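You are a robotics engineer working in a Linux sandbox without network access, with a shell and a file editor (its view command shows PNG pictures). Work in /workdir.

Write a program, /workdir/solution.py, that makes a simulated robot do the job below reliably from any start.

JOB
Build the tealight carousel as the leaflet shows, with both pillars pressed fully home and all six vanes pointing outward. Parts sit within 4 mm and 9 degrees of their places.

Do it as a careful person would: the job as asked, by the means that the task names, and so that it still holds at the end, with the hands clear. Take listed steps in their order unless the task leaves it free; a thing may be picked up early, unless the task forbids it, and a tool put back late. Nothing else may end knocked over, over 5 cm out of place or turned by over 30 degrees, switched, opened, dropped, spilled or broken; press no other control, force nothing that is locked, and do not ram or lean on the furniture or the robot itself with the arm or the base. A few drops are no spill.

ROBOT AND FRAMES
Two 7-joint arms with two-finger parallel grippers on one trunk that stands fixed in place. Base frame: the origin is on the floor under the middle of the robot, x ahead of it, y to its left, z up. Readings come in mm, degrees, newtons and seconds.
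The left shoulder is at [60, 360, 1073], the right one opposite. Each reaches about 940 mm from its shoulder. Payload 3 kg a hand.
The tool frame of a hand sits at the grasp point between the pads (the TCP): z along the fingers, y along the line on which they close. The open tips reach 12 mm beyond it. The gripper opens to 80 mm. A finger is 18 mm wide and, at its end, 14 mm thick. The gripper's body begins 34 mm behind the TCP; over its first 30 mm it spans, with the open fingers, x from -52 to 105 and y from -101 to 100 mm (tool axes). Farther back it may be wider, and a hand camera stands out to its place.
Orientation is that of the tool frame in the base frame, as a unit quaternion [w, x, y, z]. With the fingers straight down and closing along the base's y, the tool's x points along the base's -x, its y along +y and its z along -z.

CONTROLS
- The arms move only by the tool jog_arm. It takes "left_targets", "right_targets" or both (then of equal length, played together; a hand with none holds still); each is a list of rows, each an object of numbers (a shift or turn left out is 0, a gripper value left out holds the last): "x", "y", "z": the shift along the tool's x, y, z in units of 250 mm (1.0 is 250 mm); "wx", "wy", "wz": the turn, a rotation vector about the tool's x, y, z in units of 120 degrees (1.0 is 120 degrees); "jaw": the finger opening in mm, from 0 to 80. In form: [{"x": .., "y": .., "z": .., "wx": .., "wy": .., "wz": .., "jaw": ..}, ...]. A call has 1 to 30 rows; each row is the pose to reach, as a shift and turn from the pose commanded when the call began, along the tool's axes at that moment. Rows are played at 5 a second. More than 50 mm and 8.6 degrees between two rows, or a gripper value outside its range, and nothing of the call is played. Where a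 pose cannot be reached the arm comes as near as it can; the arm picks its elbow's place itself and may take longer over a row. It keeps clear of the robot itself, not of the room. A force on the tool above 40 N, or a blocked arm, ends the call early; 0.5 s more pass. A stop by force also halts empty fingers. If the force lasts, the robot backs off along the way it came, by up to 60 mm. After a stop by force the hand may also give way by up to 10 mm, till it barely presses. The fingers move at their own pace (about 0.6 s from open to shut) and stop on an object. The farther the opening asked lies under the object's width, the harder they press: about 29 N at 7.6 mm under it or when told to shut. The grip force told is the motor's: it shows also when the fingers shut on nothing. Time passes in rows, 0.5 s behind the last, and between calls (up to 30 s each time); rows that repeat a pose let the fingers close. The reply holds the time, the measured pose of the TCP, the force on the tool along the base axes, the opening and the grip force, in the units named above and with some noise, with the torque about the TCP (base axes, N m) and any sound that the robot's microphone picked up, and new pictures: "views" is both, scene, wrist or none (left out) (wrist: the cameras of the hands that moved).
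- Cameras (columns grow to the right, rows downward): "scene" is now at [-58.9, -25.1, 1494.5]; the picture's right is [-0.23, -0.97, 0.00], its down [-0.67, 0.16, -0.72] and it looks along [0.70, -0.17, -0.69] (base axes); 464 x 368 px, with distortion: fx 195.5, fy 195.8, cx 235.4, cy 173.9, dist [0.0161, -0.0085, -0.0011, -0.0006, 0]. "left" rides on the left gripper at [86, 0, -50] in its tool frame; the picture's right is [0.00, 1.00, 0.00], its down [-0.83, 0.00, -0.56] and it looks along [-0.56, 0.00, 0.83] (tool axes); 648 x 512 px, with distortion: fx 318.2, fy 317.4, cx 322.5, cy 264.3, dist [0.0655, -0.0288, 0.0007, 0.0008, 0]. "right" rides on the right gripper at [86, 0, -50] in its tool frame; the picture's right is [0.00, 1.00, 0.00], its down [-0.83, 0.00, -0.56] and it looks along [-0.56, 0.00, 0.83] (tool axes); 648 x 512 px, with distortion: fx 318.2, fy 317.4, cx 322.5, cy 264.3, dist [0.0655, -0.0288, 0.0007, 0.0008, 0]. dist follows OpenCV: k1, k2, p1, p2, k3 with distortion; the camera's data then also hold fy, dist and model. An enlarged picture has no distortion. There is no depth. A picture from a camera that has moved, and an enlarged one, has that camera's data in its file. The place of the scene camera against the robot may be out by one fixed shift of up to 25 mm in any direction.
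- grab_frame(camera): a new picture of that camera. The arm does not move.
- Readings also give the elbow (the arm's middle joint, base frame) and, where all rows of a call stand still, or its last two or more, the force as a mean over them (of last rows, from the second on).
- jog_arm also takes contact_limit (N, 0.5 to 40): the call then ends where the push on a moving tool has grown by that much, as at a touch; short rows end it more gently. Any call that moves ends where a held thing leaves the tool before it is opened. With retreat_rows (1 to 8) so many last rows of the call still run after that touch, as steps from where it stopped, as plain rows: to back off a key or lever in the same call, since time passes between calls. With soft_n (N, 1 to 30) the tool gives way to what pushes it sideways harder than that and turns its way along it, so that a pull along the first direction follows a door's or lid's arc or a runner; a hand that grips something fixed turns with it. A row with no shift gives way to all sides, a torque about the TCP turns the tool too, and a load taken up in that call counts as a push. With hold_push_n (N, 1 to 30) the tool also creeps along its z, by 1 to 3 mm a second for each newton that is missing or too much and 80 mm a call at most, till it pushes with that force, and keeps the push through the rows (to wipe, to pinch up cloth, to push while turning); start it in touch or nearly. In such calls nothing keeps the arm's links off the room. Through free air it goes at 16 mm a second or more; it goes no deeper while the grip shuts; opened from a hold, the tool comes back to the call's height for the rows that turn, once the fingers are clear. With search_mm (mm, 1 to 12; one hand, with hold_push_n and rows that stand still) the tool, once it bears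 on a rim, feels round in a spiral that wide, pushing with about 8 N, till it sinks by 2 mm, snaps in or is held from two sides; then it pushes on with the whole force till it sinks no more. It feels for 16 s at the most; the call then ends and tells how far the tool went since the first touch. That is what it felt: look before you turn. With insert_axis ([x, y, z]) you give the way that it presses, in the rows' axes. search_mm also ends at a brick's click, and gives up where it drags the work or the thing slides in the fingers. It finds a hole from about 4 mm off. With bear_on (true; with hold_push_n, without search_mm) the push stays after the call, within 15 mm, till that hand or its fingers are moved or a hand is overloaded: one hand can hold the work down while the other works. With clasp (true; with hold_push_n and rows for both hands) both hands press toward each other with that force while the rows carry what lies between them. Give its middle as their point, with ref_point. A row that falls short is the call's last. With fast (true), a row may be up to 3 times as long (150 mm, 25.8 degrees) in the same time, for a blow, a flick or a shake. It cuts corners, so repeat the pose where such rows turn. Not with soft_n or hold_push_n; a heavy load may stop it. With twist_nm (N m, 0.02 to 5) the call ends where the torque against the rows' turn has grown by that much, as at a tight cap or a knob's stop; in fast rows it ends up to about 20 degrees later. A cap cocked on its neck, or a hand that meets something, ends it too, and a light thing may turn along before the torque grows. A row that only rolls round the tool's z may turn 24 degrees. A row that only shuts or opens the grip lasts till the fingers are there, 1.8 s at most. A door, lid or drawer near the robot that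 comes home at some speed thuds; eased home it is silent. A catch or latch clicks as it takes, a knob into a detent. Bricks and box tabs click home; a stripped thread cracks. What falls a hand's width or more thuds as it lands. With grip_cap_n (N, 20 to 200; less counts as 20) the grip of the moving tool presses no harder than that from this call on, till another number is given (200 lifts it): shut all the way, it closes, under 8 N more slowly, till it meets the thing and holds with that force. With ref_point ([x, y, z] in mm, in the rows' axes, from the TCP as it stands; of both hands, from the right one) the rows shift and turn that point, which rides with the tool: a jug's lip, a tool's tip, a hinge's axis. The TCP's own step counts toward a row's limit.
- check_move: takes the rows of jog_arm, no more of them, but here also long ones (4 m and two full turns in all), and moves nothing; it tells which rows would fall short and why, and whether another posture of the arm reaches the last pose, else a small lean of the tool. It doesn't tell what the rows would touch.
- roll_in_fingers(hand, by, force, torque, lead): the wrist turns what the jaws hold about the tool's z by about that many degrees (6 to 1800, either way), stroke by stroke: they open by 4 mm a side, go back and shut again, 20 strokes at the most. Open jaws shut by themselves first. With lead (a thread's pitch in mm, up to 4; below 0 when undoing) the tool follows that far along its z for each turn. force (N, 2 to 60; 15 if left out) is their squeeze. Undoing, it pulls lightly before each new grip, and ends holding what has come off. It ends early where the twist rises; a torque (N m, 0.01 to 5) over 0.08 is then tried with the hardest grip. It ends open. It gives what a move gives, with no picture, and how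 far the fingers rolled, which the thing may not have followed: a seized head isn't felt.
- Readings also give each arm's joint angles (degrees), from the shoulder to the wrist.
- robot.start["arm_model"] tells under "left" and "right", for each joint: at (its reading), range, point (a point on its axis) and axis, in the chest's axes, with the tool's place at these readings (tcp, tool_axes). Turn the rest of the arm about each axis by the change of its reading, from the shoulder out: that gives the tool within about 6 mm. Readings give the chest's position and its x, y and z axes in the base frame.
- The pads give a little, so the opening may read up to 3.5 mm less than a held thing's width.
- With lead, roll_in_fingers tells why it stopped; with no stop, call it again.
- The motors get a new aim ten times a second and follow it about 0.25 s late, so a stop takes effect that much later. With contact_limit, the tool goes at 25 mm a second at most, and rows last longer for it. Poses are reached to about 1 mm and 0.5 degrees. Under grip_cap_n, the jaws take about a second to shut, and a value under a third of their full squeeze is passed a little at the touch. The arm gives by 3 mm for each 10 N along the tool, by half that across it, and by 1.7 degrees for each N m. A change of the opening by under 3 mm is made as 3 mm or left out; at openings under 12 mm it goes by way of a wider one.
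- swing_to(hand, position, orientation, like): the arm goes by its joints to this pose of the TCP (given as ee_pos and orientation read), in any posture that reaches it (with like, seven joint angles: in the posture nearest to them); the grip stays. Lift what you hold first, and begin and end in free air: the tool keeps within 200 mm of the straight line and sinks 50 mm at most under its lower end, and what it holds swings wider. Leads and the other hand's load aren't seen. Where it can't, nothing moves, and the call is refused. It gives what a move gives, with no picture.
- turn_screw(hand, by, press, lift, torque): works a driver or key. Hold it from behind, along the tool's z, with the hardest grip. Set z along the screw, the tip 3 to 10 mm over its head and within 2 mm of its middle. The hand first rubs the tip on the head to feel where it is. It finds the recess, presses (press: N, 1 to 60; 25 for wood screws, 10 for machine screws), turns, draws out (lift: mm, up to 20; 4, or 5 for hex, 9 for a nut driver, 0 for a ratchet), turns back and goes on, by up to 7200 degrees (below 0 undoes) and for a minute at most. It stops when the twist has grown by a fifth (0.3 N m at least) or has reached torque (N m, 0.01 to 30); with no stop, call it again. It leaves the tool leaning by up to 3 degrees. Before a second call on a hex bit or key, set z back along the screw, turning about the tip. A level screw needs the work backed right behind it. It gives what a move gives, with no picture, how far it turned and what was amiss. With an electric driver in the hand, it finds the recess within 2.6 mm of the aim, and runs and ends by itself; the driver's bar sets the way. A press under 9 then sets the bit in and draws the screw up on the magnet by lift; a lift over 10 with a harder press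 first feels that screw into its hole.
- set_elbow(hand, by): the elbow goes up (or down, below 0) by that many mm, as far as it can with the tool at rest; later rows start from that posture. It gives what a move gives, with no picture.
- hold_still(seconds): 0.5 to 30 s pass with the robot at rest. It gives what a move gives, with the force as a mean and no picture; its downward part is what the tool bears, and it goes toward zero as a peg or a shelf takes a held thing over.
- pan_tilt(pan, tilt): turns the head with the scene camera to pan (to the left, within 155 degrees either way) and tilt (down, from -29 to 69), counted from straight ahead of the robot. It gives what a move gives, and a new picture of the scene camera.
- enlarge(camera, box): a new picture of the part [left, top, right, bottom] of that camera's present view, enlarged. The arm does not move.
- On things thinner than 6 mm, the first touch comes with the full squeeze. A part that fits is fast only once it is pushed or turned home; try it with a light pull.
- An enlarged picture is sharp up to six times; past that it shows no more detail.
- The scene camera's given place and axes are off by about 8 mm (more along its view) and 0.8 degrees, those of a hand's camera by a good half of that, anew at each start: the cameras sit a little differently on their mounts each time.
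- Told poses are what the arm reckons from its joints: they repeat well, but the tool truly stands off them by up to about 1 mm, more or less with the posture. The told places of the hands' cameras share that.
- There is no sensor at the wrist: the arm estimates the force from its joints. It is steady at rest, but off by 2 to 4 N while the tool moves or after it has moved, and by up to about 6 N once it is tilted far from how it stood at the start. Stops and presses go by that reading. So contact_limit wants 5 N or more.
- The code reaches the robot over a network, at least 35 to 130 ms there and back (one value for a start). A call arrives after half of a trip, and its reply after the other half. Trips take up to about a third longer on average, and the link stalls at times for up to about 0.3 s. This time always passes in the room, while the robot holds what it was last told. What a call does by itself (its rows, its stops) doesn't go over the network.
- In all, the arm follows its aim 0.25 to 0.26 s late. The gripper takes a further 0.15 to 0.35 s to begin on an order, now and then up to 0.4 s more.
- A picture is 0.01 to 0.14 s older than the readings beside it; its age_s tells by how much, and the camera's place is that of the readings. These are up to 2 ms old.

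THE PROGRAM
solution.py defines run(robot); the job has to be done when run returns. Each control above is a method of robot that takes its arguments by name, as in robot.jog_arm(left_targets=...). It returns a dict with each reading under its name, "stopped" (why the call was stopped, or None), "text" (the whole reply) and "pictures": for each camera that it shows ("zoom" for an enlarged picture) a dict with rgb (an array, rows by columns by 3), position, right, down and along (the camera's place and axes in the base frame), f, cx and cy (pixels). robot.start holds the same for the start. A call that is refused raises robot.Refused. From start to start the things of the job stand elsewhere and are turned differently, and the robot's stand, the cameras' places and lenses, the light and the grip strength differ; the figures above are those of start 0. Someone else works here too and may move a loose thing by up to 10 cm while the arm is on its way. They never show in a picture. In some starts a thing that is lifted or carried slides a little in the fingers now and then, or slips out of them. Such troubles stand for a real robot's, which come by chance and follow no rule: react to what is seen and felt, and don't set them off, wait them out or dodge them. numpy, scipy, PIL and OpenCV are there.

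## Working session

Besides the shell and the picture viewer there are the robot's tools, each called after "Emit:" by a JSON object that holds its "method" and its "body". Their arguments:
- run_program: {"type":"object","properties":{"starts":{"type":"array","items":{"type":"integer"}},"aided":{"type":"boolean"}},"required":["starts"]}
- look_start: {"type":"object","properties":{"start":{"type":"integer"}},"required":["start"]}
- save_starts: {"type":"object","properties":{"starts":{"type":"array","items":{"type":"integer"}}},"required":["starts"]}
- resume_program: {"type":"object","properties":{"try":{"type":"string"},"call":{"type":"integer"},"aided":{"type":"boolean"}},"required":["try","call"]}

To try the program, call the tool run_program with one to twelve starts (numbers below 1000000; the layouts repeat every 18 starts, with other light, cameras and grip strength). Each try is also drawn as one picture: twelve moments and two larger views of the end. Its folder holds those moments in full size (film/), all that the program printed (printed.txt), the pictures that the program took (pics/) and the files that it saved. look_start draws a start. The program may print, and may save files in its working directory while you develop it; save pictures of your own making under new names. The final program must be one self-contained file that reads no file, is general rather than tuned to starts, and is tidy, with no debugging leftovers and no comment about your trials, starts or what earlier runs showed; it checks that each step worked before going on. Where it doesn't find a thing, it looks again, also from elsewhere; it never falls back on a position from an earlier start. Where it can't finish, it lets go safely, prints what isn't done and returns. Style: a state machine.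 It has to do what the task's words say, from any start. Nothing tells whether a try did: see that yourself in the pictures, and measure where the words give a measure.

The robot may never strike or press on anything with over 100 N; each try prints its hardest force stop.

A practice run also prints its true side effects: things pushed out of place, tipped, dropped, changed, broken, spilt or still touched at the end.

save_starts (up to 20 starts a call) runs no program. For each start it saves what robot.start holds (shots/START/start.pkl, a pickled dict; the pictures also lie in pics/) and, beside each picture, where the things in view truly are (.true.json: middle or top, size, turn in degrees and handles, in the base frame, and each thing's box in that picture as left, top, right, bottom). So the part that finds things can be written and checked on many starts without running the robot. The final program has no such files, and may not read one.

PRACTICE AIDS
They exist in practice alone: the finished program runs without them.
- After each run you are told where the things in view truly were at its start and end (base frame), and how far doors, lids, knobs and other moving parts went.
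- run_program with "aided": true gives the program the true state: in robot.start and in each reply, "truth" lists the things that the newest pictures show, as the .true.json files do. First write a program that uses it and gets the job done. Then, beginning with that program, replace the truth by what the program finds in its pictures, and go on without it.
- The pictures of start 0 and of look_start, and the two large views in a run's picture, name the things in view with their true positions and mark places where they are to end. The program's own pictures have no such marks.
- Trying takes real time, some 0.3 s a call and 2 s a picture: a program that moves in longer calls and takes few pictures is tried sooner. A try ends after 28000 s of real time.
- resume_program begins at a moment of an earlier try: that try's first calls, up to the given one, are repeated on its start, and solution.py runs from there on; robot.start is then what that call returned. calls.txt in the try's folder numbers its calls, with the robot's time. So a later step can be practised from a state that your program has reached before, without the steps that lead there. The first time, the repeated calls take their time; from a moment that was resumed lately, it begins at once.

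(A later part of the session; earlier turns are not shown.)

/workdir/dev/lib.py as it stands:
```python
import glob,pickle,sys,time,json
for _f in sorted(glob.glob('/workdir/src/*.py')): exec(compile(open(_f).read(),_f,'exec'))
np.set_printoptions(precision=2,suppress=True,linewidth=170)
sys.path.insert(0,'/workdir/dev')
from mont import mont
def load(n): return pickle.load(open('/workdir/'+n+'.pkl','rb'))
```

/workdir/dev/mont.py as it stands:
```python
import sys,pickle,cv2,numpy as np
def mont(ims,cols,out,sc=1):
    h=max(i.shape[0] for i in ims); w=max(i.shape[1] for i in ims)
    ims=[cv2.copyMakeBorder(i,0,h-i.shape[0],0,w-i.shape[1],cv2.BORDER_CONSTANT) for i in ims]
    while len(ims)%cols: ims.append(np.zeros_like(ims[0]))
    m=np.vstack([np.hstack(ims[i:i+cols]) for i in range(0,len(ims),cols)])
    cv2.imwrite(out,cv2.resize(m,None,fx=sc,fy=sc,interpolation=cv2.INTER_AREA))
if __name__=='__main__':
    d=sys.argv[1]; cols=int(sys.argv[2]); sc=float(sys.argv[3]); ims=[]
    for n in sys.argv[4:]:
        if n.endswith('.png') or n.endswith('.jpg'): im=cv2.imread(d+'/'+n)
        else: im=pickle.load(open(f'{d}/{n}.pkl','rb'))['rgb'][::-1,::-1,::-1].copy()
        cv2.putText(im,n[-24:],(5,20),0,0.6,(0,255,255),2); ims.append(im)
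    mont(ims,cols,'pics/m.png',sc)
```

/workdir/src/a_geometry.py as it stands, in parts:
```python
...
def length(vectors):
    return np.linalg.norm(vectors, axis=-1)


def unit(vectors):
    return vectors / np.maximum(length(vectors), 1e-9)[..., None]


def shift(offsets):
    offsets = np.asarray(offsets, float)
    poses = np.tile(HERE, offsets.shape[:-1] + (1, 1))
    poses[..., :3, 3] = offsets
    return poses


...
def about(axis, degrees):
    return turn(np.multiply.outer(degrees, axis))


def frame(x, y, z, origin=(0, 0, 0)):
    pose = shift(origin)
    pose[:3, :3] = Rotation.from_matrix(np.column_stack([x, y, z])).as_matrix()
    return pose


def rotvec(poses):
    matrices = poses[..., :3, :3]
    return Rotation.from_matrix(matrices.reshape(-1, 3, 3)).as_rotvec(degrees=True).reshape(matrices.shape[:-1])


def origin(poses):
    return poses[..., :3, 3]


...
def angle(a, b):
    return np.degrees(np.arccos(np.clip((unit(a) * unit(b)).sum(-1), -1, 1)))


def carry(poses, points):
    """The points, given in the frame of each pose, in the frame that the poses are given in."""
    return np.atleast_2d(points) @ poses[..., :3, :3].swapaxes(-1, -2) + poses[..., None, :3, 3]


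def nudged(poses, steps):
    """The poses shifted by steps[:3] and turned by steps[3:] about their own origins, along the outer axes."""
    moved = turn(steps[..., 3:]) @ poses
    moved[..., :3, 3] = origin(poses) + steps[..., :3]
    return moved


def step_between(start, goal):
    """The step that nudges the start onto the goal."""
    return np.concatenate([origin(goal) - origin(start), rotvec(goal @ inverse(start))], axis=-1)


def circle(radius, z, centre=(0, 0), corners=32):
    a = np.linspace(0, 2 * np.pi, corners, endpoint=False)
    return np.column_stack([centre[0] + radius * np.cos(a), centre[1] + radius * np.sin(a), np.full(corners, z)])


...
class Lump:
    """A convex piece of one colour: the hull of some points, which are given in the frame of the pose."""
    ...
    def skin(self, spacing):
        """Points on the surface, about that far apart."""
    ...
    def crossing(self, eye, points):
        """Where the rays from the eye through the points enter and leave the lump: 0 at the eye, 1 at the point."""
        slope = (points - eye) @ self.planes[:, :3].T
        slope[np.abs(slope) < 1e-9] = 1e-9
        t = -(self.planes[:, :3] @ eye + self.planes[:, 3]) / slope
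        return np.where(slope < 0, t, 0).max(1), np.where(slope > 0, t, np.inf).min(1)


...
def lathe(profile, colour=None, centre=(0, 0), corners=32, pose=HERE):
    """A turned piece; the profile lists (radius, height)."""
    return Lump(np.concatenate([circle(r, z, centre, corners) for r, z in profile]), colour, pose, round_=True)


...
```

```bash
cd /workdir; cat > src/b_parts.py <<'E'
# ---------------------------------------------------------------------------------------------------------------------
# Models of the parts, of the bench and of the hands
# ---------------------------------------------------------------------------------------------------------------------


class Mark:
    """A closed outline on a face of a lump: the mouth of a chamfered hole, or a patch of colour."""

    def __init__(self, loop, colour, chamfer=0.0, up=1):
        self.colour, self.centre = colour, loop.mean(0)
        edges = np.stack([loop, np.roll(loop, -1, 0)], axis=1)
        normal = np.tile(up * Z, (len(loop), 1))
        self.edges, self.must_face, self.must_not_face = edges, normal, -normal
        if chamfer:
            inward = unit(self.centre - edges.mean(1))
            width = length(self.centre - edges.mean(1)).mean()
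            mouth = self.centre + (edges - self.centre) * (1 + chamfer / width)
            self.edges = np.concatenate([edges - chamfer * up * Z, mouth])
            self.must_face = np.concatenate([inward + normal, normal])
            self.must_not_face = np.concatenate([-normal, inward + normal])


def hole(radius, z, centre=(0, 0), chamfer=1.0, up=1):
    return Mark(circle(radius, z, centre, 24), "shade", chamfer, up)


def square_hole(side, pose, chamfer=1.0):
    corners = np.array([(1, 1, 0), (-1, 1, 0), (-1, -1, 0), (1, -1, 0)]) * side / 2
    return Mark(carry(pose, corners), "shade", chamfer)


class Shape:
    """A kind of thing. It looks the same after a turn about its z by 360 / symmetry degrees; 0 stands for round."""

    def __init__(self, name, lumps, marks=(), symmetry=1):
        self.name, self.lumps, self.marks, self.symmetry = name, lumps, marks, symmetry
        self.corners = np.concatenate([lump.corners for lump in lumps])
        self.centre = (self.corners.min(0) + self.corners.max(0)) / 2
        self.radius = length(self.corners - self.centre).max()
        self.solids = [lump.solid for lump in lumps]
        self.clouds = [Cloud(lump.skin(max(2.0, lump.radius / 10)), 0) for lump in lumps]


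class Body:
    """A thing at a pose."""

    def __init__(self, shape, pose):
        self.shape, self.pose = shape, pose

    @property
    def centre(self):
        return carry(self.pose, self.shape.centre)[0]

    @property
    def solids(self):
        return [solid.at(self.pose) for solid in self.shape.solids]


BASE_TOP = 24.0
RINGS = [(x, y) for x in (-40.0, 40.0) for y in (-61.0, 61.0)]
PILLAR_X = 72.0
BASE = Shape(
    "base",
    [lathe([(99, 2), (99, 22), (97, BASE_TOP)], "walnut", corners=48)]
    + [lathe([(22, BASE_TOP), (22, 30)], "brass", ring) for ring in RINGS],
    [hole(3, BASE_TOP)] + [hole(4, BASE_TOP, (x, 0)) for x in (-PILLAR_X, PILLAR_X)],
    symmetry=2)

TEALIGHT = Shape(
    "tealight",
    [lathe([(19, 0), (19, 11)], "metal"), lathe([(0.7, 11), (0.7, 15.5)], corners=8)],
    [Mark(circle(18.7, 11), "red")],
    symmetry=0)

DISC_TOP, TREE_X, SPINDLE_TOP = 31.0, 29.0, 210.0
TURNTABLE = Shape(
    "turntable",
    [lathe([(42.5, 23), (43.5, 24), (43.5, DISC_TOP - 1), (42.5, DISC_TOP)], "white", corners=48),
     lathe([(6, DISC_TOP), (6, 115), (3, 120)], "wood"),
     lathe([(2.8, 120), (2.8, SPINDLE_TOP - 3), (1, SPINDLE_TOP)], "brass", corners=16),
     lathe([(1.5, 0), (2.5, 1), (2.5, 23)], "brass", corners=16)],
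    [hole(8.8, DISC_TOP, (x, 0)) for x in (-TREE_X, TREE_X)],
    symmetry=2)

TREE = Shape(
    "tree",
    [lathe([(13.4, 13), (13.4, 22), (8.5, 30)], "green"),
     lathe([(10.5, 30), (10.5, 37), (5.5, 45)], "green"),
     lathe([(7.5, 45), (0.8, 63.5)], "green"),
     lathe([(8.3, 0), (8.3, 13)], "walnut")],
    symmetry=0)

PILLAR_HEIGHT = 132.0
PILLAR = Shape(
    "pillar",
    [lathe([(7.5, 12), (8.2, 20), (8.2, 110), (7.5, 122)], "wood"),
     lathe([(10, 0), (10, 7), (7.5, 12)], "wood"),
     lathe([(7.5, 121), (9, 123), (9, PILLAR_HEIGHT)], "wood"),
     lathe([(3, PILLAR_HEIGHT), (3, 150), (2, 152)], "wood", corners=16),
     lathe([(3, -17), (4, -16), (4, 0)], "wood", corners=16)],
    symmetry=0)

BEAM_TOP = 10.0
BEAM = Shape(
    "beam",
    [box((-86, 86), (-11, 11), (0, BEAM_TOP), "walnut")],
    [hole(3.3, BEAM_TOP, (x, 0), 2.0) for x in (-PILLAR_X, 0, PILLAR_X)],
    symmetry=2)

FINIAL = Shape("finial", [lathe([(9, 0), (9, 13), (8.3, 17), (3.1, 26)], "red")], symmetry=0)

HUB_TOP = 14.0
VANE_SEATS = about(Z, np.arange(0, 360, 60.0)) @ shift((21.5, 0, HUB_TOP))
HUB = Shape(
    "hub",
    [lathe([(28.7, 0), (28.7, HUB_TOP - 1), (27.7, HUB_TOP)], "red", corners=48),
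     lathe([(8, HUB_TOP), (8, 34), (4, 40)], "red")],
    [square_hole(4.6, seat) for seat in VANE_SEATS],
    symmetry=6)

BLADE = shift((0, 0, 6.25)) @ about(X, 30.0)
BLADE_EDGE = [(26, 8), (82, 19), (87, 18), (90, 14)]
VANE = Shape(
    "vane",
    [Lump(np.array([(x, s * y, z) for x, y in BLADE_EDGE for s in (-1, 1) for z in (-1, 1)], float), "wood", BLADE),
     box((-4, 31), (-3.25, 3.25), (0, 12.5), "wood"),
     box((-2.1, 2.1), (-2.1, 2.1), (-12, 0), "wood")])

PILLAR_RACK = Shape(
    "pillar rack",
    [box((-125, 125), (-18, 18), (0, 21), "wood")])

VANE_RACK = Shape(
    "vane rack",
    [box((-157, 157), (-11, 11), (0, 15), "wood")])
E
cat > src/c_vision.py <<'E'
# ---------------------------------------------------------------------------------------------------------------------
# Vision: fitting the models to the edges in pictures
# ---------------------------------------------------------------------------------------------------------------------

CONTRAST = np.array([[1 / 3, 1, 0], [1 / 3, -1, 1], [1 / 3, 0, -1]], np.float32) * np.float32([1, 2, 2])


class View:
    """A picture without distortion, with the pose of its camera and what stood in the way when it was taken."""

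    def __init__(self, picture, pose, hand, blockers=()):
        self.rgb = picture["rgb"].astype(np.float32)
        self.focal, self.middle = picture["f"], np.array([picture["cx"], picture["cy"]])
        self.size = np.array(self.rgb.shape[1::-1])
        self.pose, self.hand, self.blockers = pose, hand, list(blockers)

    def project(self, points):
        """Pixels and depths of points of the base frame."""
        local = (points - origin(self.pose)) @ self.pose[:3, :3]
        depth = np.maximum(local[..., 2], 1.0)
        return local[..., :2] / depth[..., None] * self.focal + self.middle, depth

    def shows(self, pixels, border=0):
        return ((pixels >= border) & (pixels <= self.size - 1 - border)).all(-1)


def sample(image, pixels):
    """The image's values at an N x M x 2 array of pixels."""
    return cv2.remap(image, pixels.astype(np.float32), None, cv2.INTER_LINEAR, borderMode=cv2.BORDER_REPLICATE)


def lumps_on_rays(eye, points, bodies):
    """Yields body, lump and where each ray enters and leaves it, for the lumps that come near any of the rays."""
    rays = unit(points - eye)
    for body in bodies:
        if length(np.cross(rays, body.centre - eye)).min() < body.shape.radius:
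            back = inverse(body.pose)
            local_eye, local_points = carry(back, eye)[0], carry(back, points)
            local_rays = rays @ body.pose[:3, :3]
            for lump in body.shape.lumps:
                near = length(np.cross(local_rays, lump.centre - local_eye)) < lump.radius
                if near.any():
                    enter, leave = np.ones(len(points)), np.zeros(len(points))
                    enter[near], leave[near] = lump.crossing(local_eye, local_points[near])
                    yield body, lump, enter, leave


def outline(body, view, scene, count=240):
    """Points on the body's visible outlines, the outward normals of their planes of sight, and the colours inside."""
    eye = carry(inverse(body.pose), origin(view.pose))[0]
    pieces = [lump for lump in body.shape.lumps if lump.colour] + list(body.shape.marks)
    edges, owners = [], []
    for i, piece in enumerate(pieces):
        sight = eye - piece.edges[:, 0]
        if isinstance(piece, Mark):
            seen = ((sight * piece.must_face).sum(1) > 0) & ((sight * piece.must_not_face).sum(1) < 0)
            seen &= angle(sight, -piece.must_not_face[0]) < 75
        else:
            seen = (sight[:, None] * piece.edge_normals).sum(-1).prod(1) < 0
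        edges.append(piece.edges[seen])
        owners += [i] * seen.sum()
    edges, owners = np.concatenate(edges), np.array(owners, int)
    span = length(np.cross(unit(edges[:, 0] - eye), unit(edges[:, 1] - eye)))
    span *= np.array([(sum(span[owners == i]) + 1e-6) ** -0.3 for i in range(len(pieces))])[owners]
    at = np.interp((np.arange(count) + 0.5) / count * span.sum(), np.append(0, span.cumsum()), np.arange(len(span) + 1))
    edges, owners = edges[at.astype(int)], owners[at.astype(int)]
    points = edges[:, 0] + (at % 1)[:, None] * (edges[:, 1] - edges[:, 0])
    normals = unit(np.cross(edges[:, 0] - eye, edges[:, 1] - eye))
    inside = np.array([piece.centre for piece in pieces])[owners] - eye
    normals *= -np.sign((normals * inside).sum(1))[:, None]
    colours = np.array([piece.colour for piece in pieces])[owners]

    world = carry(body.pose, points)
    keep = view.shows(view.project(world)[0], 6)
    beside = carry(body.pose, points + 0.4 * normals)
    marked = np.array([isinstance(piece, Mark) for piece in pieces])[owners]
    others = [other for other in scene if other is not body] + view.blockers
    for other, lump, enter, leave in lumps_on_rays(origin(view.pose), beside, [body] + others):
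        crossed = (leave > enter) & ~(marked & (lump is body.shape.lumps[0]) & (other is body))
        keep &= ~(crossed & (enter < 0.998)) & ~(crossed & (colours == lump.colour) & (other is body))
    return points[keep], normals[keep], colours[keep]


def edge_candidates(view, points, normals, colours, reach, count=4):
    """For each outline point, the likeliest edges within reach: their planes of sight (camera axes) and scores."""
    pixels, depth = view.project(points)
    across = unit((normals @ view.pose[:3, :3])[:, :2])
    along = across[:, ::-1] * (1, -1)
    wanted = reach * view.focal / np.median(depth)
    pitch = max(1.0, wanted / 24)
    steps = np.arange(-int(wanted / pitch) - 8, int(wanted / pitch) + 9) * pitch
    lines = pixels[:, None] + steps[:, None] * across[:, None]
    rgb = sum(sample(view.rgb, lines + k * pitch * along[:, None]) for k in (-2, -1, 0, 1, 2)) / 5
    tones = rgb @ CONTRAST
    slope = ndimage.gaussian_filter1d(tones, 1.2, axis=1, order=1)
    size = length(slope)
    strength = size / (ndimage.uniform_filter1d(tones[..., 0], 7, axis=1) + 15)
    score = strength / (strength + 0.04) * side_agreement(view, rgb, slope, colours)
    before, after = np.roll(size, 1, 1), np.roll(size, -1, 1)
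    score *= (size >= before) & (size > after) & view.shows(lines, 2)
    score[:, :6] = score[:, -6:] = 0
    offset = steps + pitch * 0.5 * (after - before) / np.maximum(2 * size - before - after, 1e-6)
    best = np.argsort(-score, axis=1)[:, :count]
    score, offset = np.take_along_axis(score, best, 1), np.take_along_axis(offset, best, 1)
    found = pixels[:, None] + np.where(score > 0, offset, 0)[..., None] * across[:, None] - view.middle
    planes = np.dstack([np.repeat(across[:, None], count, 1), -(found * across[:, None]).sum(-1) / view.focal])
    return unit(planes), score


def side_agreement(view, rgb, slope, colours):
    """How well the colours on the two sides of each spot on the lines suit an edge of a piece of that colour."""
    agreement = np.ones(rgb.shape[:2])
    shade = colours == "shade"
    agreement[shade] = np.where(slope[shade][..., 0] > 0, 1.0, 0.1)
    return agreement


def fit(loose, views, scene, reaches=(3.0, 1.2, 0.6), drift=None, mounts=False):
    """Moves the loose bodies till their outlines lie on the edges in the views.

    loose maps each body to how far it may be off (x, y, z and the three turns). drift gives, for each hand, how far
    its pictures may have been taken from their told poses. With mounts, one common correction of each hand's camera
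    is found as well. Returns for each body the share of its outline that was found, and these corrections.
    """
    bodies = list(loose)
    hands = sorted({view.hand for view in views}) if mounts else []
    drift = drift or {}
    spreads = [loose[body] for body in bodies] + [(6, 6, 6, 0.8, 0.8, 0.8)] * len(hands)
    spreads += [drift.get(view.hand, 0.2) * np.array([1, 1, 1, 0.15, 0.15, 0.15]) for view in views]
    stiffness = 1 / np.square(np.array(spreads, float).ravel())
    x = np.zeros((len(spreads), 6))
    blocks = [[len(bodies) + len(hands) + j] + [len(bodies) + i for i, hand in enumerate(hands) if hand == view.hand]
              for j, view in enumerate(views)]
    body_starts, view_starts = [body.pose for body in bodies], [view.pose for view in views]
    for reach in reaches:
        matches = []
        for (i, body), (j, view) in itertools.product(enumerate(bodies), enumerate(views)):
            points, normals, colours = outline(body, view, scene)
            if len(points) > 5:
                world, normals = carry(body.pose, points), normals @ body.pose[:3, :3].T
                matches.append((i, j, points) + edge_candidates(view, world, normals, colours, reach))
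        for width in reach * np.array([0.7, 0.5, 0.35, 0.25, 0.25]):
            curvature, pull = np.diag(stiffness), stiffness * x.ravel()
            found, wanted = np.zeros((2, len(bodies)))
            for i, j, points, planes, scores in matches:
                body, view = bodies[i], views[j]
                world = carry(body.pose, points)
                local = (world - origin(view.pose)) @ view.pose[:3, :3]
                pixel = np.median(local[:, 2]) / view.focal
                errors = (planes * local[:, None]).sum(-1)
                weights = scores / (1 + np.square(errors / max(width, 0.6 * pixel))) ** 2
                rows = np.arange(len(points)), weights.argmax(1)
                error, weight, plane = errors[rows], weights[rows], planes[rows]
                normal = plane @ view.pose[:3, :3].T
                of_body = np.hstack([normal, np.radians(np.cross(world - origin(body.pose), normal))])
                of_view = -np.hstack([plane, np.radians(np.cross(local, plane))])
                jacobian = np.hstack([of_body] + [of_view] * len(blocks[j]))
                index = (6 * np.array([i] + blocks[j])[:, None] + np.arange(6)).ravel()
                weighted = jacobian.T * weight / np.square(0.3 + 1.5 * pixel)
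                curvature[np.ix_(index, index)] += weighted @ jacobian
                pull[index] += weighted @ error
                found[i] += ((np.abs(error) < 0.3 + pixel) * np.minimum(scores[rows] / 0.3, 1)).sum()
                wanted[i] += len(points)
            x -= np.linalg.solve(curvature, pull).reshape(-1, 6)
            for i, body in enumerate(bodies):
                body.pose = nudged(body_starts[i], x[i])
            for j, view in enumerate(views):
                view.pose = view_starts[j] @ nudged(HERE, x[blocks[j]].sum(0))
    for view, pose in zip(views, view_starts):
        view.fitted, view.pose = view.pose, pose
    support = dict(zip(bodies, found / np.maximum(wanted, 40)))
    return support, {hand: nudged(HERE, x[len(bodies) + i]) for i, hand in enumerate(hands)}
E
cat >> dev/lib.py <<'E'
CAMP=np.array([86.,0,-50]); CAMR=Rotation.from_matrix(np.array([[0,1,0],[-0.828,0,-0.5607],[-0.5607,0,0.828]]).T).as_matrix()
DX0={'right':np.array([4.049, 2.329, -7.294, -0.255, -0.121, -0.647]),'left':np.array([3.978, 2.259, -5.319, 0.317, -0.181, 0.733])}
def mkview(p,dx=None):
    if isinstance(p,str): p=load(p)
    e,E=p['ee']; pose=frame(p['right'],p['down'],p['along'],e+E@CAMP)
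    if dx is not None: pose=pose@(nudged(HERE,dx[p['hand']]) if dx[p['hand']].ndim==1 else dx[p['hand']])
    if 'dist' in p:
        K=np.array([[p['f'],0,p['cx']],[0,p['fy'],p['cy']],[0,0,1]]); N=K.copy(); N[1,1]=N[0,0]
        m=cv2.initUndistortRectifyMap(K,np.array(p['dist']),None,N,(648,512),cv2.CV_32FC1)
        p=dict(p,rgb=cv2.remap(p['rgb'],*m,cv2.INTER_CUBIC,borderMode=cv2.BORDER_REPLICATE))
    v=View(p,pose,p['hand']); v.tool=frame(*E.T,e); v.raw=p; return v
def overlay(view,bodies,scene=(),sc=1.0,crop=None,label=''):
    keep=view.pose; view.pose=getattr(view,'fitted',keep)
    im=np.clip(view.rgb[...,::-1]*1.25,0,255).astype('u1'); im=cv2.resize(im,None,fx=sc,fy=sc,interpolation=cv2.INTER_CUBIC); allp=[]
    for b in bodies:
        pts,_,_=outline(b,view,scene,400)
        if len(pts)==0: continue
        u=(view.project(carry(b.pose,pts))[0]+0.5)*sc-0.5; allp.append(u)
        for x,y in u: cv2.circle(im,(int(x*16),int(y*16)),10,(255,255,0),-1,cv2.LINE_AA,4)
    view.pose=keep
    if crop and allp:
        u=np.concatenate(allp); lo=np.maximum(u.min(0)-crop,0).astype(int); hi=(u.max(0)+crop).astype(int); im=im[lo[1]:hi[1],lo[0]:hi[0]]
    im=im[::-1,::-1].copy(); cv2.putText(im,label,(4,16),0,0.5,(0,255,255),1); return im
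def residuals(b,views,scene=(),reach=1.0):
    """per sample: local point, outward normal, signed distance of the found edge outside the model"""
    out=[]
    for v in views:
        keep=v.pose; v.pose=getattr(v,'fitted',keep)
        pts,n,c=outline(b,v,scene,600)
        if len(pts)>5:
            w=carry(b.pose,pts); pl,s=edge_candidates(v,w,n@b.pose[:3,:3].T,c,reach)
            e=-(pl*((w-origin(v.pose))@v.pose[:3,:3])[:,None]).sum(-1); k=(s/(1+(e/reach*2)**2)).argmax(1); r=np.arange(len(k))
            out.append(np.c_[pts,n,e[r,k],s[r,k]])
        v.pose=keep
    return np.concatenate(out)
FREE=(5,5,5,10,10,10); FLAT=(8,8,0.01,0.01,0.01,10)
E
cat > dev/t4.py <<'E'
exec(open('/workdir/dev/lib.py').read())
vs=[mkview(f'runs/004_start0/base{i}') for i in range(12)]
b=Body(BASE,shift((802,-254,740))@about(Z,-94.))
t=time.time(); s,m=fit({b:(1,1,1,1,1,1)},vs,[],(12,6,3,1.2,0.6),mounts=True); print(time.time()-t)
print(s,step_between(HERE,m['right']),origin(b.pose),rotvec(b.pose))
for v in vs: print(step_between(v.pose@m['right'],v.fitted),v.focal)
mont([overlay(v,[b]) for v in vs[:6]],3,'pics/m.png',0.9)
E
python3 dev/t4.py
```

```text
0.2676360607147217
{<__main__.Body object at 0x7f913a7efb60>: np.float64(0.7378513197037934)} [ 3.48  2.87 -5.18 -0.15 -0.05 -0.43] [ 801.08 -254.14  739.76] [ -0.11   0.25 -94.19]
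[-0.01  0.01 -0.01  0.    0.    0.  ] 752.6
[-0.02  0.04 -0.02  0.    0.    0.  ] 708.1
[ 0.01 -0.03  0.02 -0.   -0.   -0.  ] 827.8
[-0.01 -0.03 -0.02 -0.    0.   -0.  ] 752.6
[-0.06  0.01  0.01  0.    0.01  0.  ] 752.6
[ 0.02 -0.01 -0.01 -0.   -0.    0.  ] 752.6
[ 0.02 -0.   -0.02 -0.   -0.    0.  ] 752.6
[ 0.02 -0.05 -0.03 -0.01 -0.   -0.  ] 749.2
[ 0.05  0.04 -0.02  0.   -0.01 -0.  ] 749.2
[ 0.04  0.02  0.01  0.   -0.01  0.  ] 904.8
[-0.02  0.01  0.05  0.   -0.    0.  ] 553.7
[-0.    0.    0.05  0.   -0.    0.  ] 507.3
```

View /workdir/pics/m.png

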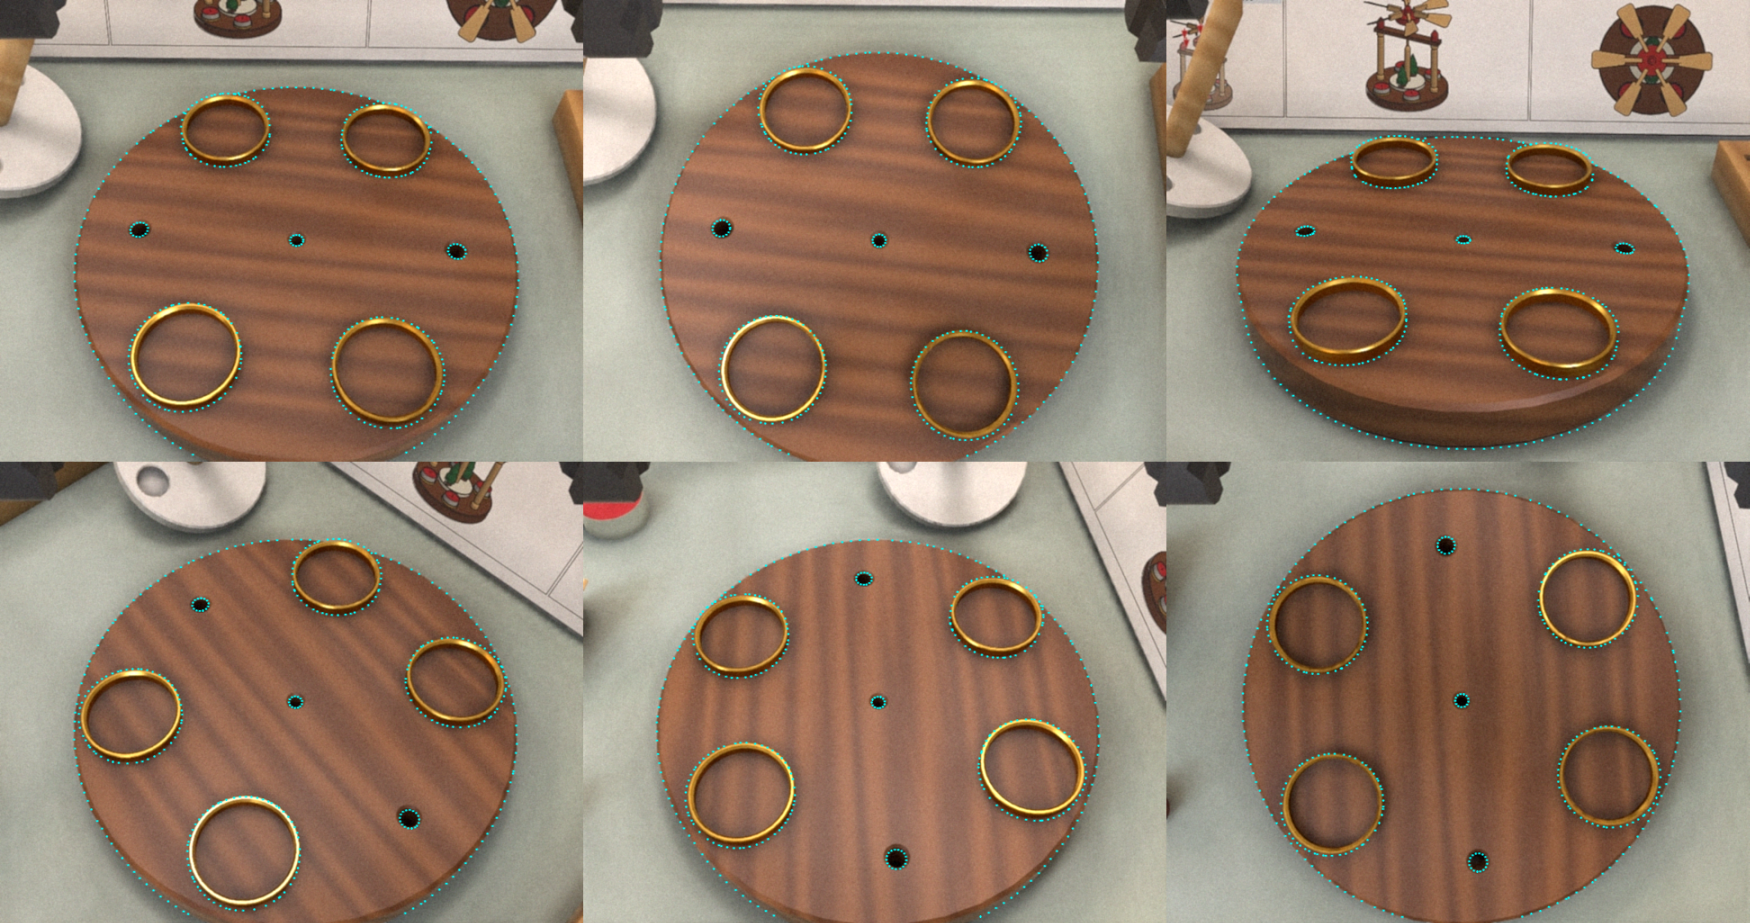

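```bash
cd /workdir; python3 - <<'E'
import re
p='src/c_vision.py'; t=open(p).read()
t=t.replace('''"""Points on the body's visible outlines, the outward normals of their planes of sight, and the colours inside."""''','''"""Points on the body's visible outlines, the outward normals of their planes of sight, and their pieces."""''')
t=t.replace('''    pieces = [lump for lump in body.shape.lumps if lump.colour] + list(body.shape.marks)
''','''    pieces = body.shape.pieces
''')
t=t.replace('''    colours = np.array([piece.colour for piece in pieces])[owners]
''','''    colours = body.shape.colours[owners]
''')
t=t.replace("return points[keep], normals[keep], colours[keep]","return points[keep], normals[keep], owners[keep]")
t=t.replace("""            points, normals, colours = outline(body, view, scene)
            if len(points) > 5:
                world, normals = carry(body.pose, points), normals @ body.pose[:3, :3].T
""","""            points, normals, owners = outline(body, view, scene)
            if len(points) > 5:
                world, normals = carry(body.pose, points), normals @ body.pose[:3, :3].T
                colours = body.shape.colours[owners]
""")
open(p,'w').write(t)
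p='src/b_parts.py'; t=open(p).read()
t=t.replace("""        self.corners = np.concatenate([lump.corners for lump in lumps])
""","""        self.pieces = [lump for lump in lumps if lump.colour] + list(marks)
        self.colours = np.array([piece.colour for piece in self.pieces])
        self.corners = np.concatenate([lump.corners for lump in lumps])
""")
open(p,'w').write(t)
p='dev/lib.py'; t=open(p).read()
t=t.replace("n@b.pose[:3,:3].T,c,reach)","n@b.pose[:3,:3].T,b.shape.colours[c],reach)")
open(p,'w').write(t)
E
cat > dev/dims.py <<'E'
exec(open('/workdir/dev/lib.py').read())
from scipy.optimize import least_squares
Lump.skin=lambda s,sp: s.corners
def dims(make,par,sets,mount=False,reaches=(2,1.2,0.8,0.6),prior=1.5,drift=0.2):
    """make(**par)->Shape; sets: list of (body, slack, views, scene)"""
    names=list(par); p0=np.array([par[k] for k in names],float); p=p0.copy(); M={h:np.zeros(6) for h in('left','right')}
    for reach in reaches:
        sh=make(**dict(zip(names,p))); data=[]; allv=[]
        for si,(b,slack,views,scene) in enumerate(sets):
            b.shape=sh
            for v in views:
                if not hasattr(v,'fitted'): v.fitted=v.pose
                keep=v.pose; v.pose=v.fitted
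                pts,n,o=outline(b,v,scene,400)
                if len(pts)>5:
                    w=carry(b.pose,pts); pl,s=edge_candidates(v,w,n@b.pose[:3,:3].T,sh.colours[o],reach)
                    e=(pl*((w-origin(v.pose))@v.pose[:3,:3])[:,None]).sum(-1); k=(s/(1+(e/reach*1.5)**2)).argmax(1); r=np.arange(len(k))
                    ref=[]
                    for q,oo in zip(pts,o):
                        pc=sh.pieces[oo]
                        if isinstance(pc,Mark):
                            a,c=pc.edges[:,0],pc.edges[:,1]; f=np.clip(((q-a)*(c-a)).sum(1)/((c-a)**2).sum(1),0,1); j=length(a+f[:,None]*(c-a)-q).argmin(); ref.append((j,f[j]))
                        else: ref.append((0,0))
                    data.append((si,len(allv),o,pl[r,k],s[r,k],np.array(ref),pts,n)); 
                v.pose=keep; allv.append(v)
        b0=[b.pose for b,*_ in sets]
        if not hasattr(sets[0][0],'start') or reach==reaches[0]:
            for b,*_ in sets: b.start=b.pose
        cache={}
        def unpack(x): return x[:len(p)],x[len(p):len(p)+12].reshape(2,6),x[len(p)+12:len(p)+12+6*len(sets)].reshape(-1,6),x[len(p)+12+6*len(sets):].reshape(-1,6)
        def f(x,split=False):
            pp,m,bx,vx=unpack(x); key=pp.tobytes()
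            if key not in cache: cache[key]=make(**dict(zip(names,pp)))
            s2=cache[key]; out=[]
            for si,vi,o,pl,sc,ref,pts,n0 in data:
                v=allv[vi]; T=inverse(nudged(sets[si][0].start,bx[si]))@v.pose@nudged(HERE,vx[vi]+m[int(v.hand=='right')])
                n=pl@T[:3,:3].T; d=n@origin(T); r=np.zeros(len(o))
                for oo in np.unique(o):
                    k=o==oo; pc=s2.pieces[oo]
                    if isinstance(pc,Mark):
                        e=pc.edges[ref[k,0].astype(int)]; q=e[:,0]+ref[k,1:]*(e[:,1]-e[:,0]); r[k]=(q*n[k]).sum(1)-d[k]
                    else:
                        # vertices near the sample only, so that long straight edges keep their lever
                        old=sh.pieces[oo]; E=old.edges; a,c=E[:,0],E[:,1]
                        if (si,vi,oo) not in cache:
                            q=pts[k][:,None]; ff=np.clip(((q-a)*(c-a)).sum(-1)/((c-a)**2).sum(-1),0,1); j=length(a+ff[...,None]*(c-a)-q).argmin(1)
                            ia=length(old.raw[None]-a[j][:,None]).argmin(1); ic=length(old.raw[None]-c[j][:,None]).argmin(1)
                            cache[si,vi,oo]=ia,ic,ff[np.arange(len(j)),j][:,None]
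                        ia,ic,ff=cache[si,vi,oo]; q=pc.raw[ia]*(1-ff)+pc.raw[ic]*ff; r[k]=(q*n[k]).sum(1)-d[k]
                w=reach/3
                out.append((o,r,sc) if split else np.sign(r)*np.sqrt(sc*np.log1p((r/w)**2))*w/0.4)
            if split: return out
            return np.concatenate(out+[(pp-p0)/prior,(m/(np.array([6,6,6,.8,.8,.8]) if mount else 1e-3)).ravel(),(bx/np.array([s[1] for s in sets])).ravel(),(vx/(drift*np.array([1,1,1,.15,.15,.15]))).ravel()])
        if reach==reaches[0]: x=np.r_[p,np.zeros(12+6*len(sets)+6*len(allv))]
        from scipy.optimize._numdiff import approx_derivative
        R=least_squares(f,x,jac=lambda x:approx_derivative(f,x,'2-point',abs_step=1e-3),max_nfev=8); x=R.x; p,m,bx,vx=unpack(x)
        for (b,*_),s in zip(sets,bx): b.pose=nudged(b.start,s)
        for v,s in zip(allv,vx): v.fitted=v.pose@nudged(HERE,s+m[int(v.hand=='right')])
    sd=np.sqrt(np.diag(np.linalg.inv(R.jac.T@R.jac)))
    print({k:'%.2f+-%.2f'%(v,s) for k,v,s in zip(names,p,sd)})
    if mount: print('mount L,R',m)
    o,r,sc=[np.concatenate(a) for a in zip(*f(x,True))]
    print('pieces',[(int(k),int((o==k).sum()),round(float(np.median(r[o==k])),2),round(float(np.median(abs(r[o==k]))),2)) for k in np.unique(o)])
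    sh=make(**dict(zip(names,p)))
    for b,*_ in sets: b.shape=sh; print('pose',origin(b.pose),rotvec(b.pose))
    return dict(zip(names,p))
_init=Lump.__init__
def _i(s,points,colour=None,pose=HERE,round_=False): _init(s,points,colour,pose,round_); s.raw=carry(pose,points)
Lump.__init__=_i
E
cat > dev/t4.py <<'E'
exec(open('/workdir/dev/dims.py').read())
vs=[mkview(f'runs/004_start0/base{i}') for i in range(12)]
b=Body(BASE,shift((802,-254,740))@about(Z,-94.))
s,m=fit({b:(1,1,.01,.01,.01,1)},vs,[],(12,6,3,1.2,0.6),mounts=True)
vs=[mkview(f'runs/004_start0/{n}',m) for n in [f'base{i}' for i in range(12)]+['ring','hole','ph']]
def make(r0,z0,r1,z1,r2,top,rr,rh,rx,ry,h0,h1,px,c):
    return Shape('b',[lathe([(r0,z0),(r1,z1),(r1,top-2),(r2,top)],'walnut',corners=48)]+[lathe([(rr,top),(rr,top+rh)],'brass',(x,y)) for x in(-rx,rx) for y in(-ry,ry)],
      [hole(h0,top,(0,0),c)]+[hole(h1,top,(x,0),c) for x in(-px,px)])
dims(make,dict(r0=97,z0=2,r1=99,z1=10,r2=97,top=24,rr=21.5,rh=6,rx=40,ry=61,h0=3,h1=4,px=72,c=1),[(b,(3,3,.01,.01,.01,2),vs,[])],mount=True)
print(step_between(HERE,m['right']))
for v in vs: print(step_between(v.pose,v.fitted))
mont([overlay(v,[b]) for v in vs[2:5]+vs[-3:]],3,'pics/m.png',0.9)
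E
time python3 dev/t4.py
```

```text
{'r0': '98.14+-0.75', 'z0': '1.18+-1.00', 'r1': '99.70+-0.16', 'z1': '3.89+-0.40', 'r2': '97.36+-0.21', 'top': '24.41+-0.31', 'rr': '21.65+-0.04', 'rh': '5.51+-0.07', 'rx': '40.03+-0.07', 'ry': '61.07+-0.10', 'h0': '2.97+-0.04', 'h1': '4.06+-0.03', 'px': '71.99+-0.12', 'c': '1.61+-0.07'}
mount L,R [[-0.    0.    0.    0.    0.    0.  ]
 [ 0.1  -0.96 -2.33 -0.19  0.   -0.12]]
pieces [(0, 1524, 0.01, 0.09), (1, 714, 0.0, 0.11), (2, 577, 0.01, 0.12), (3, 672, 0.02, 0.1), (4, 592, 0.02, 0.11), (5, 167, 0.0, 0.06), (6, 202, 0.02, 0.06), (7, 190, -0.01, 0.05)]
pose [ 801.03 -253.94  740.  ] [ -0.01   0.01 -94.06]
[ 3.95  2.71 -5.45 -0.2  -0.12 -0.44]
[-2.22  0.13  1.43 -0.06 -0.19  0.11]
[-1.79  0.21  1.93 -0.02 -0.18  0.13]
[-2.47 -0.01  0.64 -0.1  -0.18  0.06]
[-1.57 -1.43  1.56  0.09 -0.18  0.11]
[-0.54 -1.87  1.43  0.18 -0.09  0.12]
[-0.27 -1.19  2.22  0.18 -0.05  0.12]
[-0.27 -1.19  2.18  0.18 -0.05  0.12]
[-0.23 -1.28  1.96  0.16 -0.05  0.12]
[-0.23 -1.08  2.04  0.18 -0.06  0.13]
[-1.41  1.75  1.41 -0.16 -0.1   0.11]
[-2.06  0.12  1.75 -0.06 -0.21  0.12]
[-2.25 -0.26  1.22 -0.05 -0.22  0.09]
[-2.16 -0.2   1.04 -0.04 -0.21  0.09]
[-2.27 -0.34  1.01 -0.05 -0.21  0.09]
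[-2.28 -0.31  0.99 -0.05 -0.2   0.09]
real	0m13.141s
user	0m17.795s
sys	0m0.161s
```

View /workdir/pics/m.png

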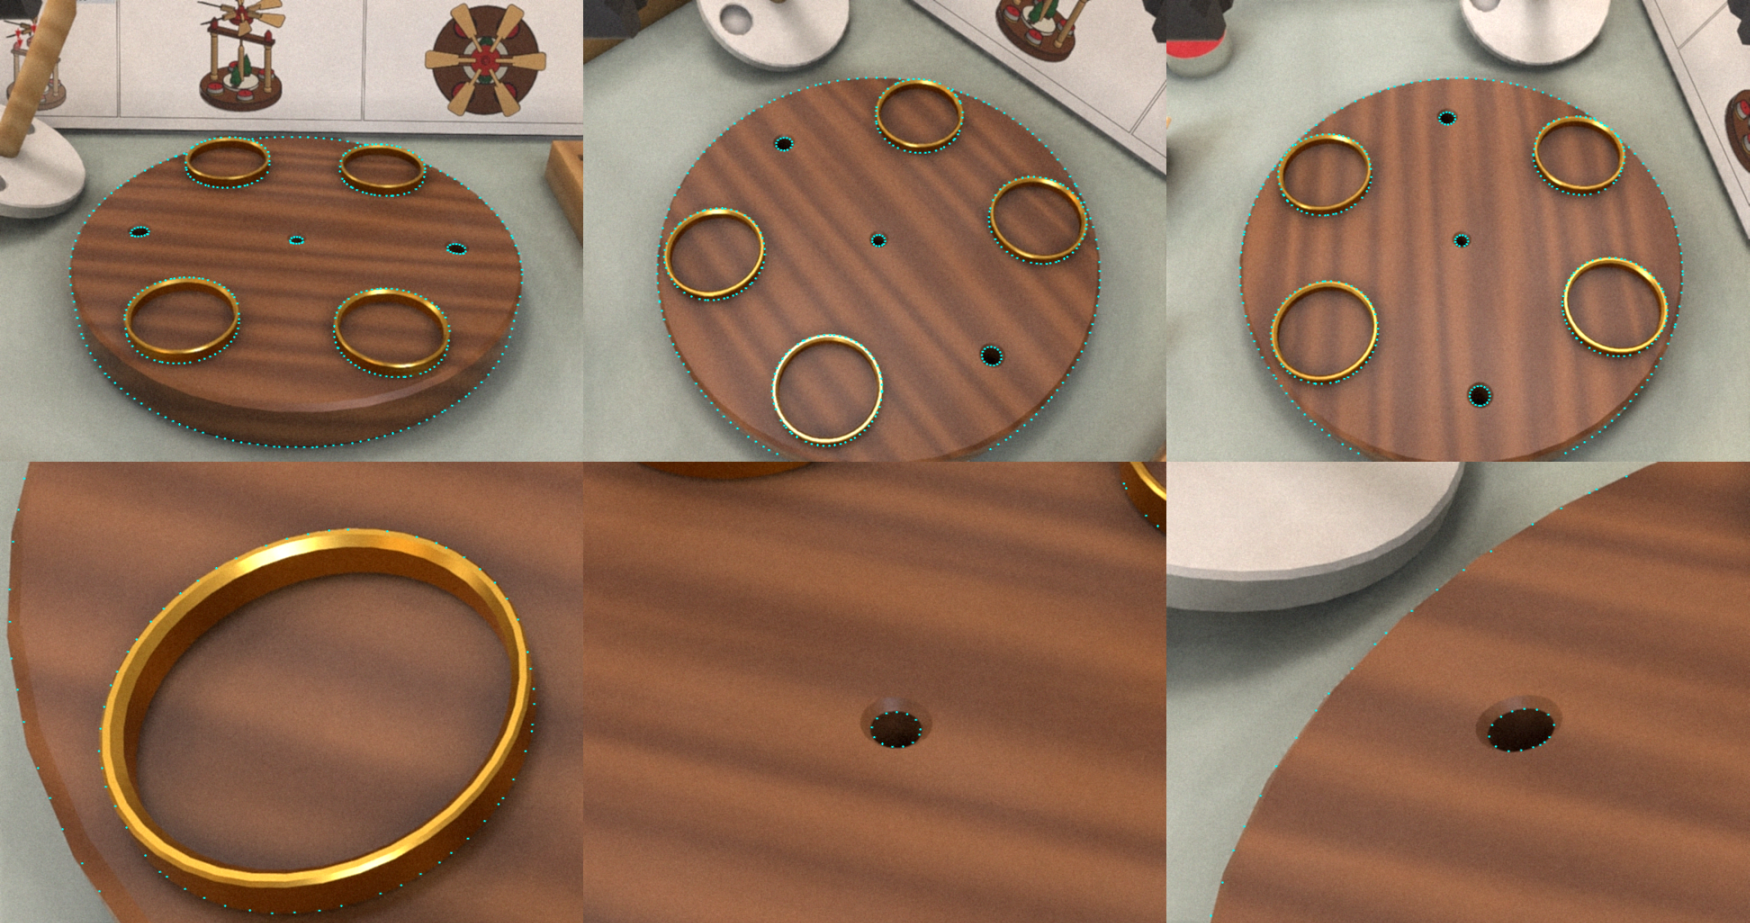

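```bash
cd /workdir; cat > dev/t5.py <<'E'
exec(open('/workdir/dev/dims.py').read())
DX={'right':np.array([4.05,2.0,-7.5,-0.33,-0.12,-0.6]),'left':DX0['left']}
ims=[]
# turntable
vs=[mkview(f'runs/008_start0/tt{i}',DX) for i in range(4)]
z=unit(np.array([873,-137,833.])-[870.8,-102,768.7]); x=unit(np.array([30.2,0.6,-0.4])); x=unit(x-z*(x@z))
b=Body(TURNTABLE,frame(x,np.cross(z,x),z,[870.8,-102,768.7])@shift((0,0,-31)))
print(fit({b:FREE},vs,[],(6,3,1.5))[0])
def make(R,z0,z1,c,rs,zs,rs2,zs2,rr,top,rt,ct,rh,hx,ch):
    return Shape('t',[lathe([(R-c,z0),(R,z0+c),(R,31-c),(R-c,31)],'white',corners=48),lathe([(rs,31),(rs,zs),(rs2,zs2)],'wood'),lathe([(rr,zs2),(rr,top-ct),(rt,top)],'brass',corners=16)],[hole(rh,31,(x,0),ch) for x in(-hx,hx)])
dims(make,dict(R=43.5,z0=22,z1=31,c=1,rs=6,zs=113,rs2=3.5,zs2=120,rr=2.8,top=210,rt=1,ct=3,rh=8.8,hx=29.5,ch=0.7),[(b,FREE,vs,[])],reaches=(4,2,1.2,.8,.6),prior=4)
ims+=[overlay(v,[b]) for v in vs]
# pillar
sets=[]
for j in (0,1):
    vs=[mkview(f'runs/009_start0/pil{j}_{k}',DX) for k in range(3)]
    b=Body(PILLAR,shift(vs[0].raw['other'][0]-[0,0,126])); print(fit({b:FREE},vs,[],(6,3,1.5))[0]); sets.append((b,FREE,vs,[]))
vs2=[mkview(f'runs/009_start0/{n}',DX) for n in('p_in2','p_in3')]
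b=Body(PILLAR,shift((796,-326,764))); print(fit({b:(3,3,1,1,1,1)},vs2,[],(3,1.5))[0]); sets.append((b,(3,3,1,1,1,1),vs2,[]))
def make(r0,za,r1,zb,r2,zc,rc,zd,re,ze,rf,zf,H,rp,zp,cp,rq,zq,cq):
    return Shape('p',[lathe([(r0,za),(r1,zb),(r1,zc),(r2,ze)],'wood'),lathe([(rc,0),(rc,zd),(re,za)],'wood'),lathe([(r2,ze),(rf,zf),(rf,H)],'wood'),lathe([(rp,H),(rp,zp-cp),(rp-cp,zp)],'wood',corners=16),lathe([(rq-cq,zq),(rq,zq+cq),(rq,0)],'wood',corners=16)])
dims(make,dict(r0=7.5,za=13,r1=8,zb=20,r2=7.5,zc=110,rc=10,zd=7,re=8,ze=121,rf=9,zf=123,H=132,rp=3,zp=152,cp=1,rq=4,zq=-17,cq=1),sets,reaches=(3,2,1.2,.8,.6),prior=3)
ims+=[overlay(v,[sets[0][0]]) for v in sets[0][2][::2]]+[overlay(v,[b]) for v in vs2]
mont(ims,4,'pics/m.png',0.75)
E
time python3 dev/t5.py; cat dev/e3.py | head -40
```

```text
{<__main__.Body object at 0x7ff892daaba0>: np.float64(0.7786567216841533)}
{'R': '43.88+-0.11', 'z0': '22.00+-0.32', 'z1': '31.00+-4.00', 'c': '1.02+-0.25', 'rs': '6.96+-0.04', 'zs': '116.18+-0.82', 'rs2': '3.65+-0.36', 'zs2': '125.37+-0.44', 'rr': '2.80+-0.04', 'top': '208.39+-0.50', 'rt': '1.49+-0.44', 'ct': '2.34+-0.89', 'rh': '8.95+-0.06', 'hx': '29.94+-0.12', 'ch': '0.81+-0.19'}
pieces [(0, 316, 0.0, 0.06), (1, 237, -0.0, 0.04), (2, 202, 0.01, 0.07), (3, 121, 0.01, 0.05), (4, 42, -0.0, 0.05)]
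pose [870.14 -86.54 741.85] [28.88  0.61  2.53]
{<__main__.Body object at 0x7ff892defb10>: np.float64(0.8369493270653857)}
{<__main__.Body object at 0x7ff892defc50>: np.float64(0.9236390068834904)}
{<__main__.Body object at 0x7ff8ae2af360>: np.float64(0.9250306024465684)}
{'r0': '6.89+-0.20', 'za': '10.88+-0.46', 'r1': '8.02+-0.05', 'zb': '18.05+-0.92', 'r2': '7.13+-0.16', 'zc': '111.20+-1.27', 'rc': '9.60+-0.08', 'zd': '7.86+-0.36', 're': '7.81+-0.39', 'ze': '117.38+-0.73', 'rf': '9.64+-0.11', 'zf': '121.71+-0.79', 'H': '129.26+-0.69', 'rp': '2.96+-0.06', 'zp': '151.87+-0.90', 'cp': '1.36+-0.36', 'rq': '4.01+-0.06', 'zq': '-17.86+-0.27', 'cq': '1.46+-0.28'}
pieces [(0, 668, -0.0, 0.06), (1, 232, -0.0, 0.07), (2, 205, -0.01, 0.13), (3, 241, -0.01, 0.09), (4, 230, 0.0, 0.09)]
pose [ 560.05 -193.56  895.78] [ -1.55  -1.51 -34.68]
pose [ 560.6  -203.03  893.22] [ 2.04 -1.1   5.65]
pose [ 799.38 -325.9   762.58] [-0.12  0.92  0.03]
def run(robot):
    b=Bot(robot)
    b.move('left',[500,350,1080],DOWN)
    # left camera calibration on the hub
    H=np.array([615,105,754.]); i=0
    for az,el,d in [(0,56,250),(0,85,250),(-20,35,300),(45,60,250),(70,75,250),(-40,60,250),(-90,60,280),(-100,85,280),(-150,80,300)]:
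        look(b,'left',H,d,az,el); zoom_at(b,'left',H,90,'hub%d'%i); i+=1
    b.move('left',[560,200,1050],Rz(-90)@DOWN)
    P=np.array([560,-200,1000.])
    b.move('right',P,DOWN)
    look(b,'left',P+[0,0,70],420,-90,0)
    for j,(yaw,jaw) in enumerate([(0,80),(45,80),(90,80),(90,0),(90,30),(0,0),(-90,30),(-135,30)]):
        b.move('right',P,Rz(yaw)@DOWN,jaw=jaw); b.last=robot.hold_still(seconds=1)
        for n,c,s in (('hand',[0,0,80],380),('fing',[0,0,20],130)):
            p=zoom_at(b,'left',P+c,s); p['other']=b.pose('right'); p['jaw']=b.last['right_width']; p['qo']=b.last['right_joint angles']; pickle.dump(p,open(f'{n}{j}.pkl','wb'))
        shot(b,'right',f'own{j}')
        print(b.last['right_width'])
    shot(b,'left','wide')
real	0m11.311s
user	0m18.148s
sys	0m0.113s
```

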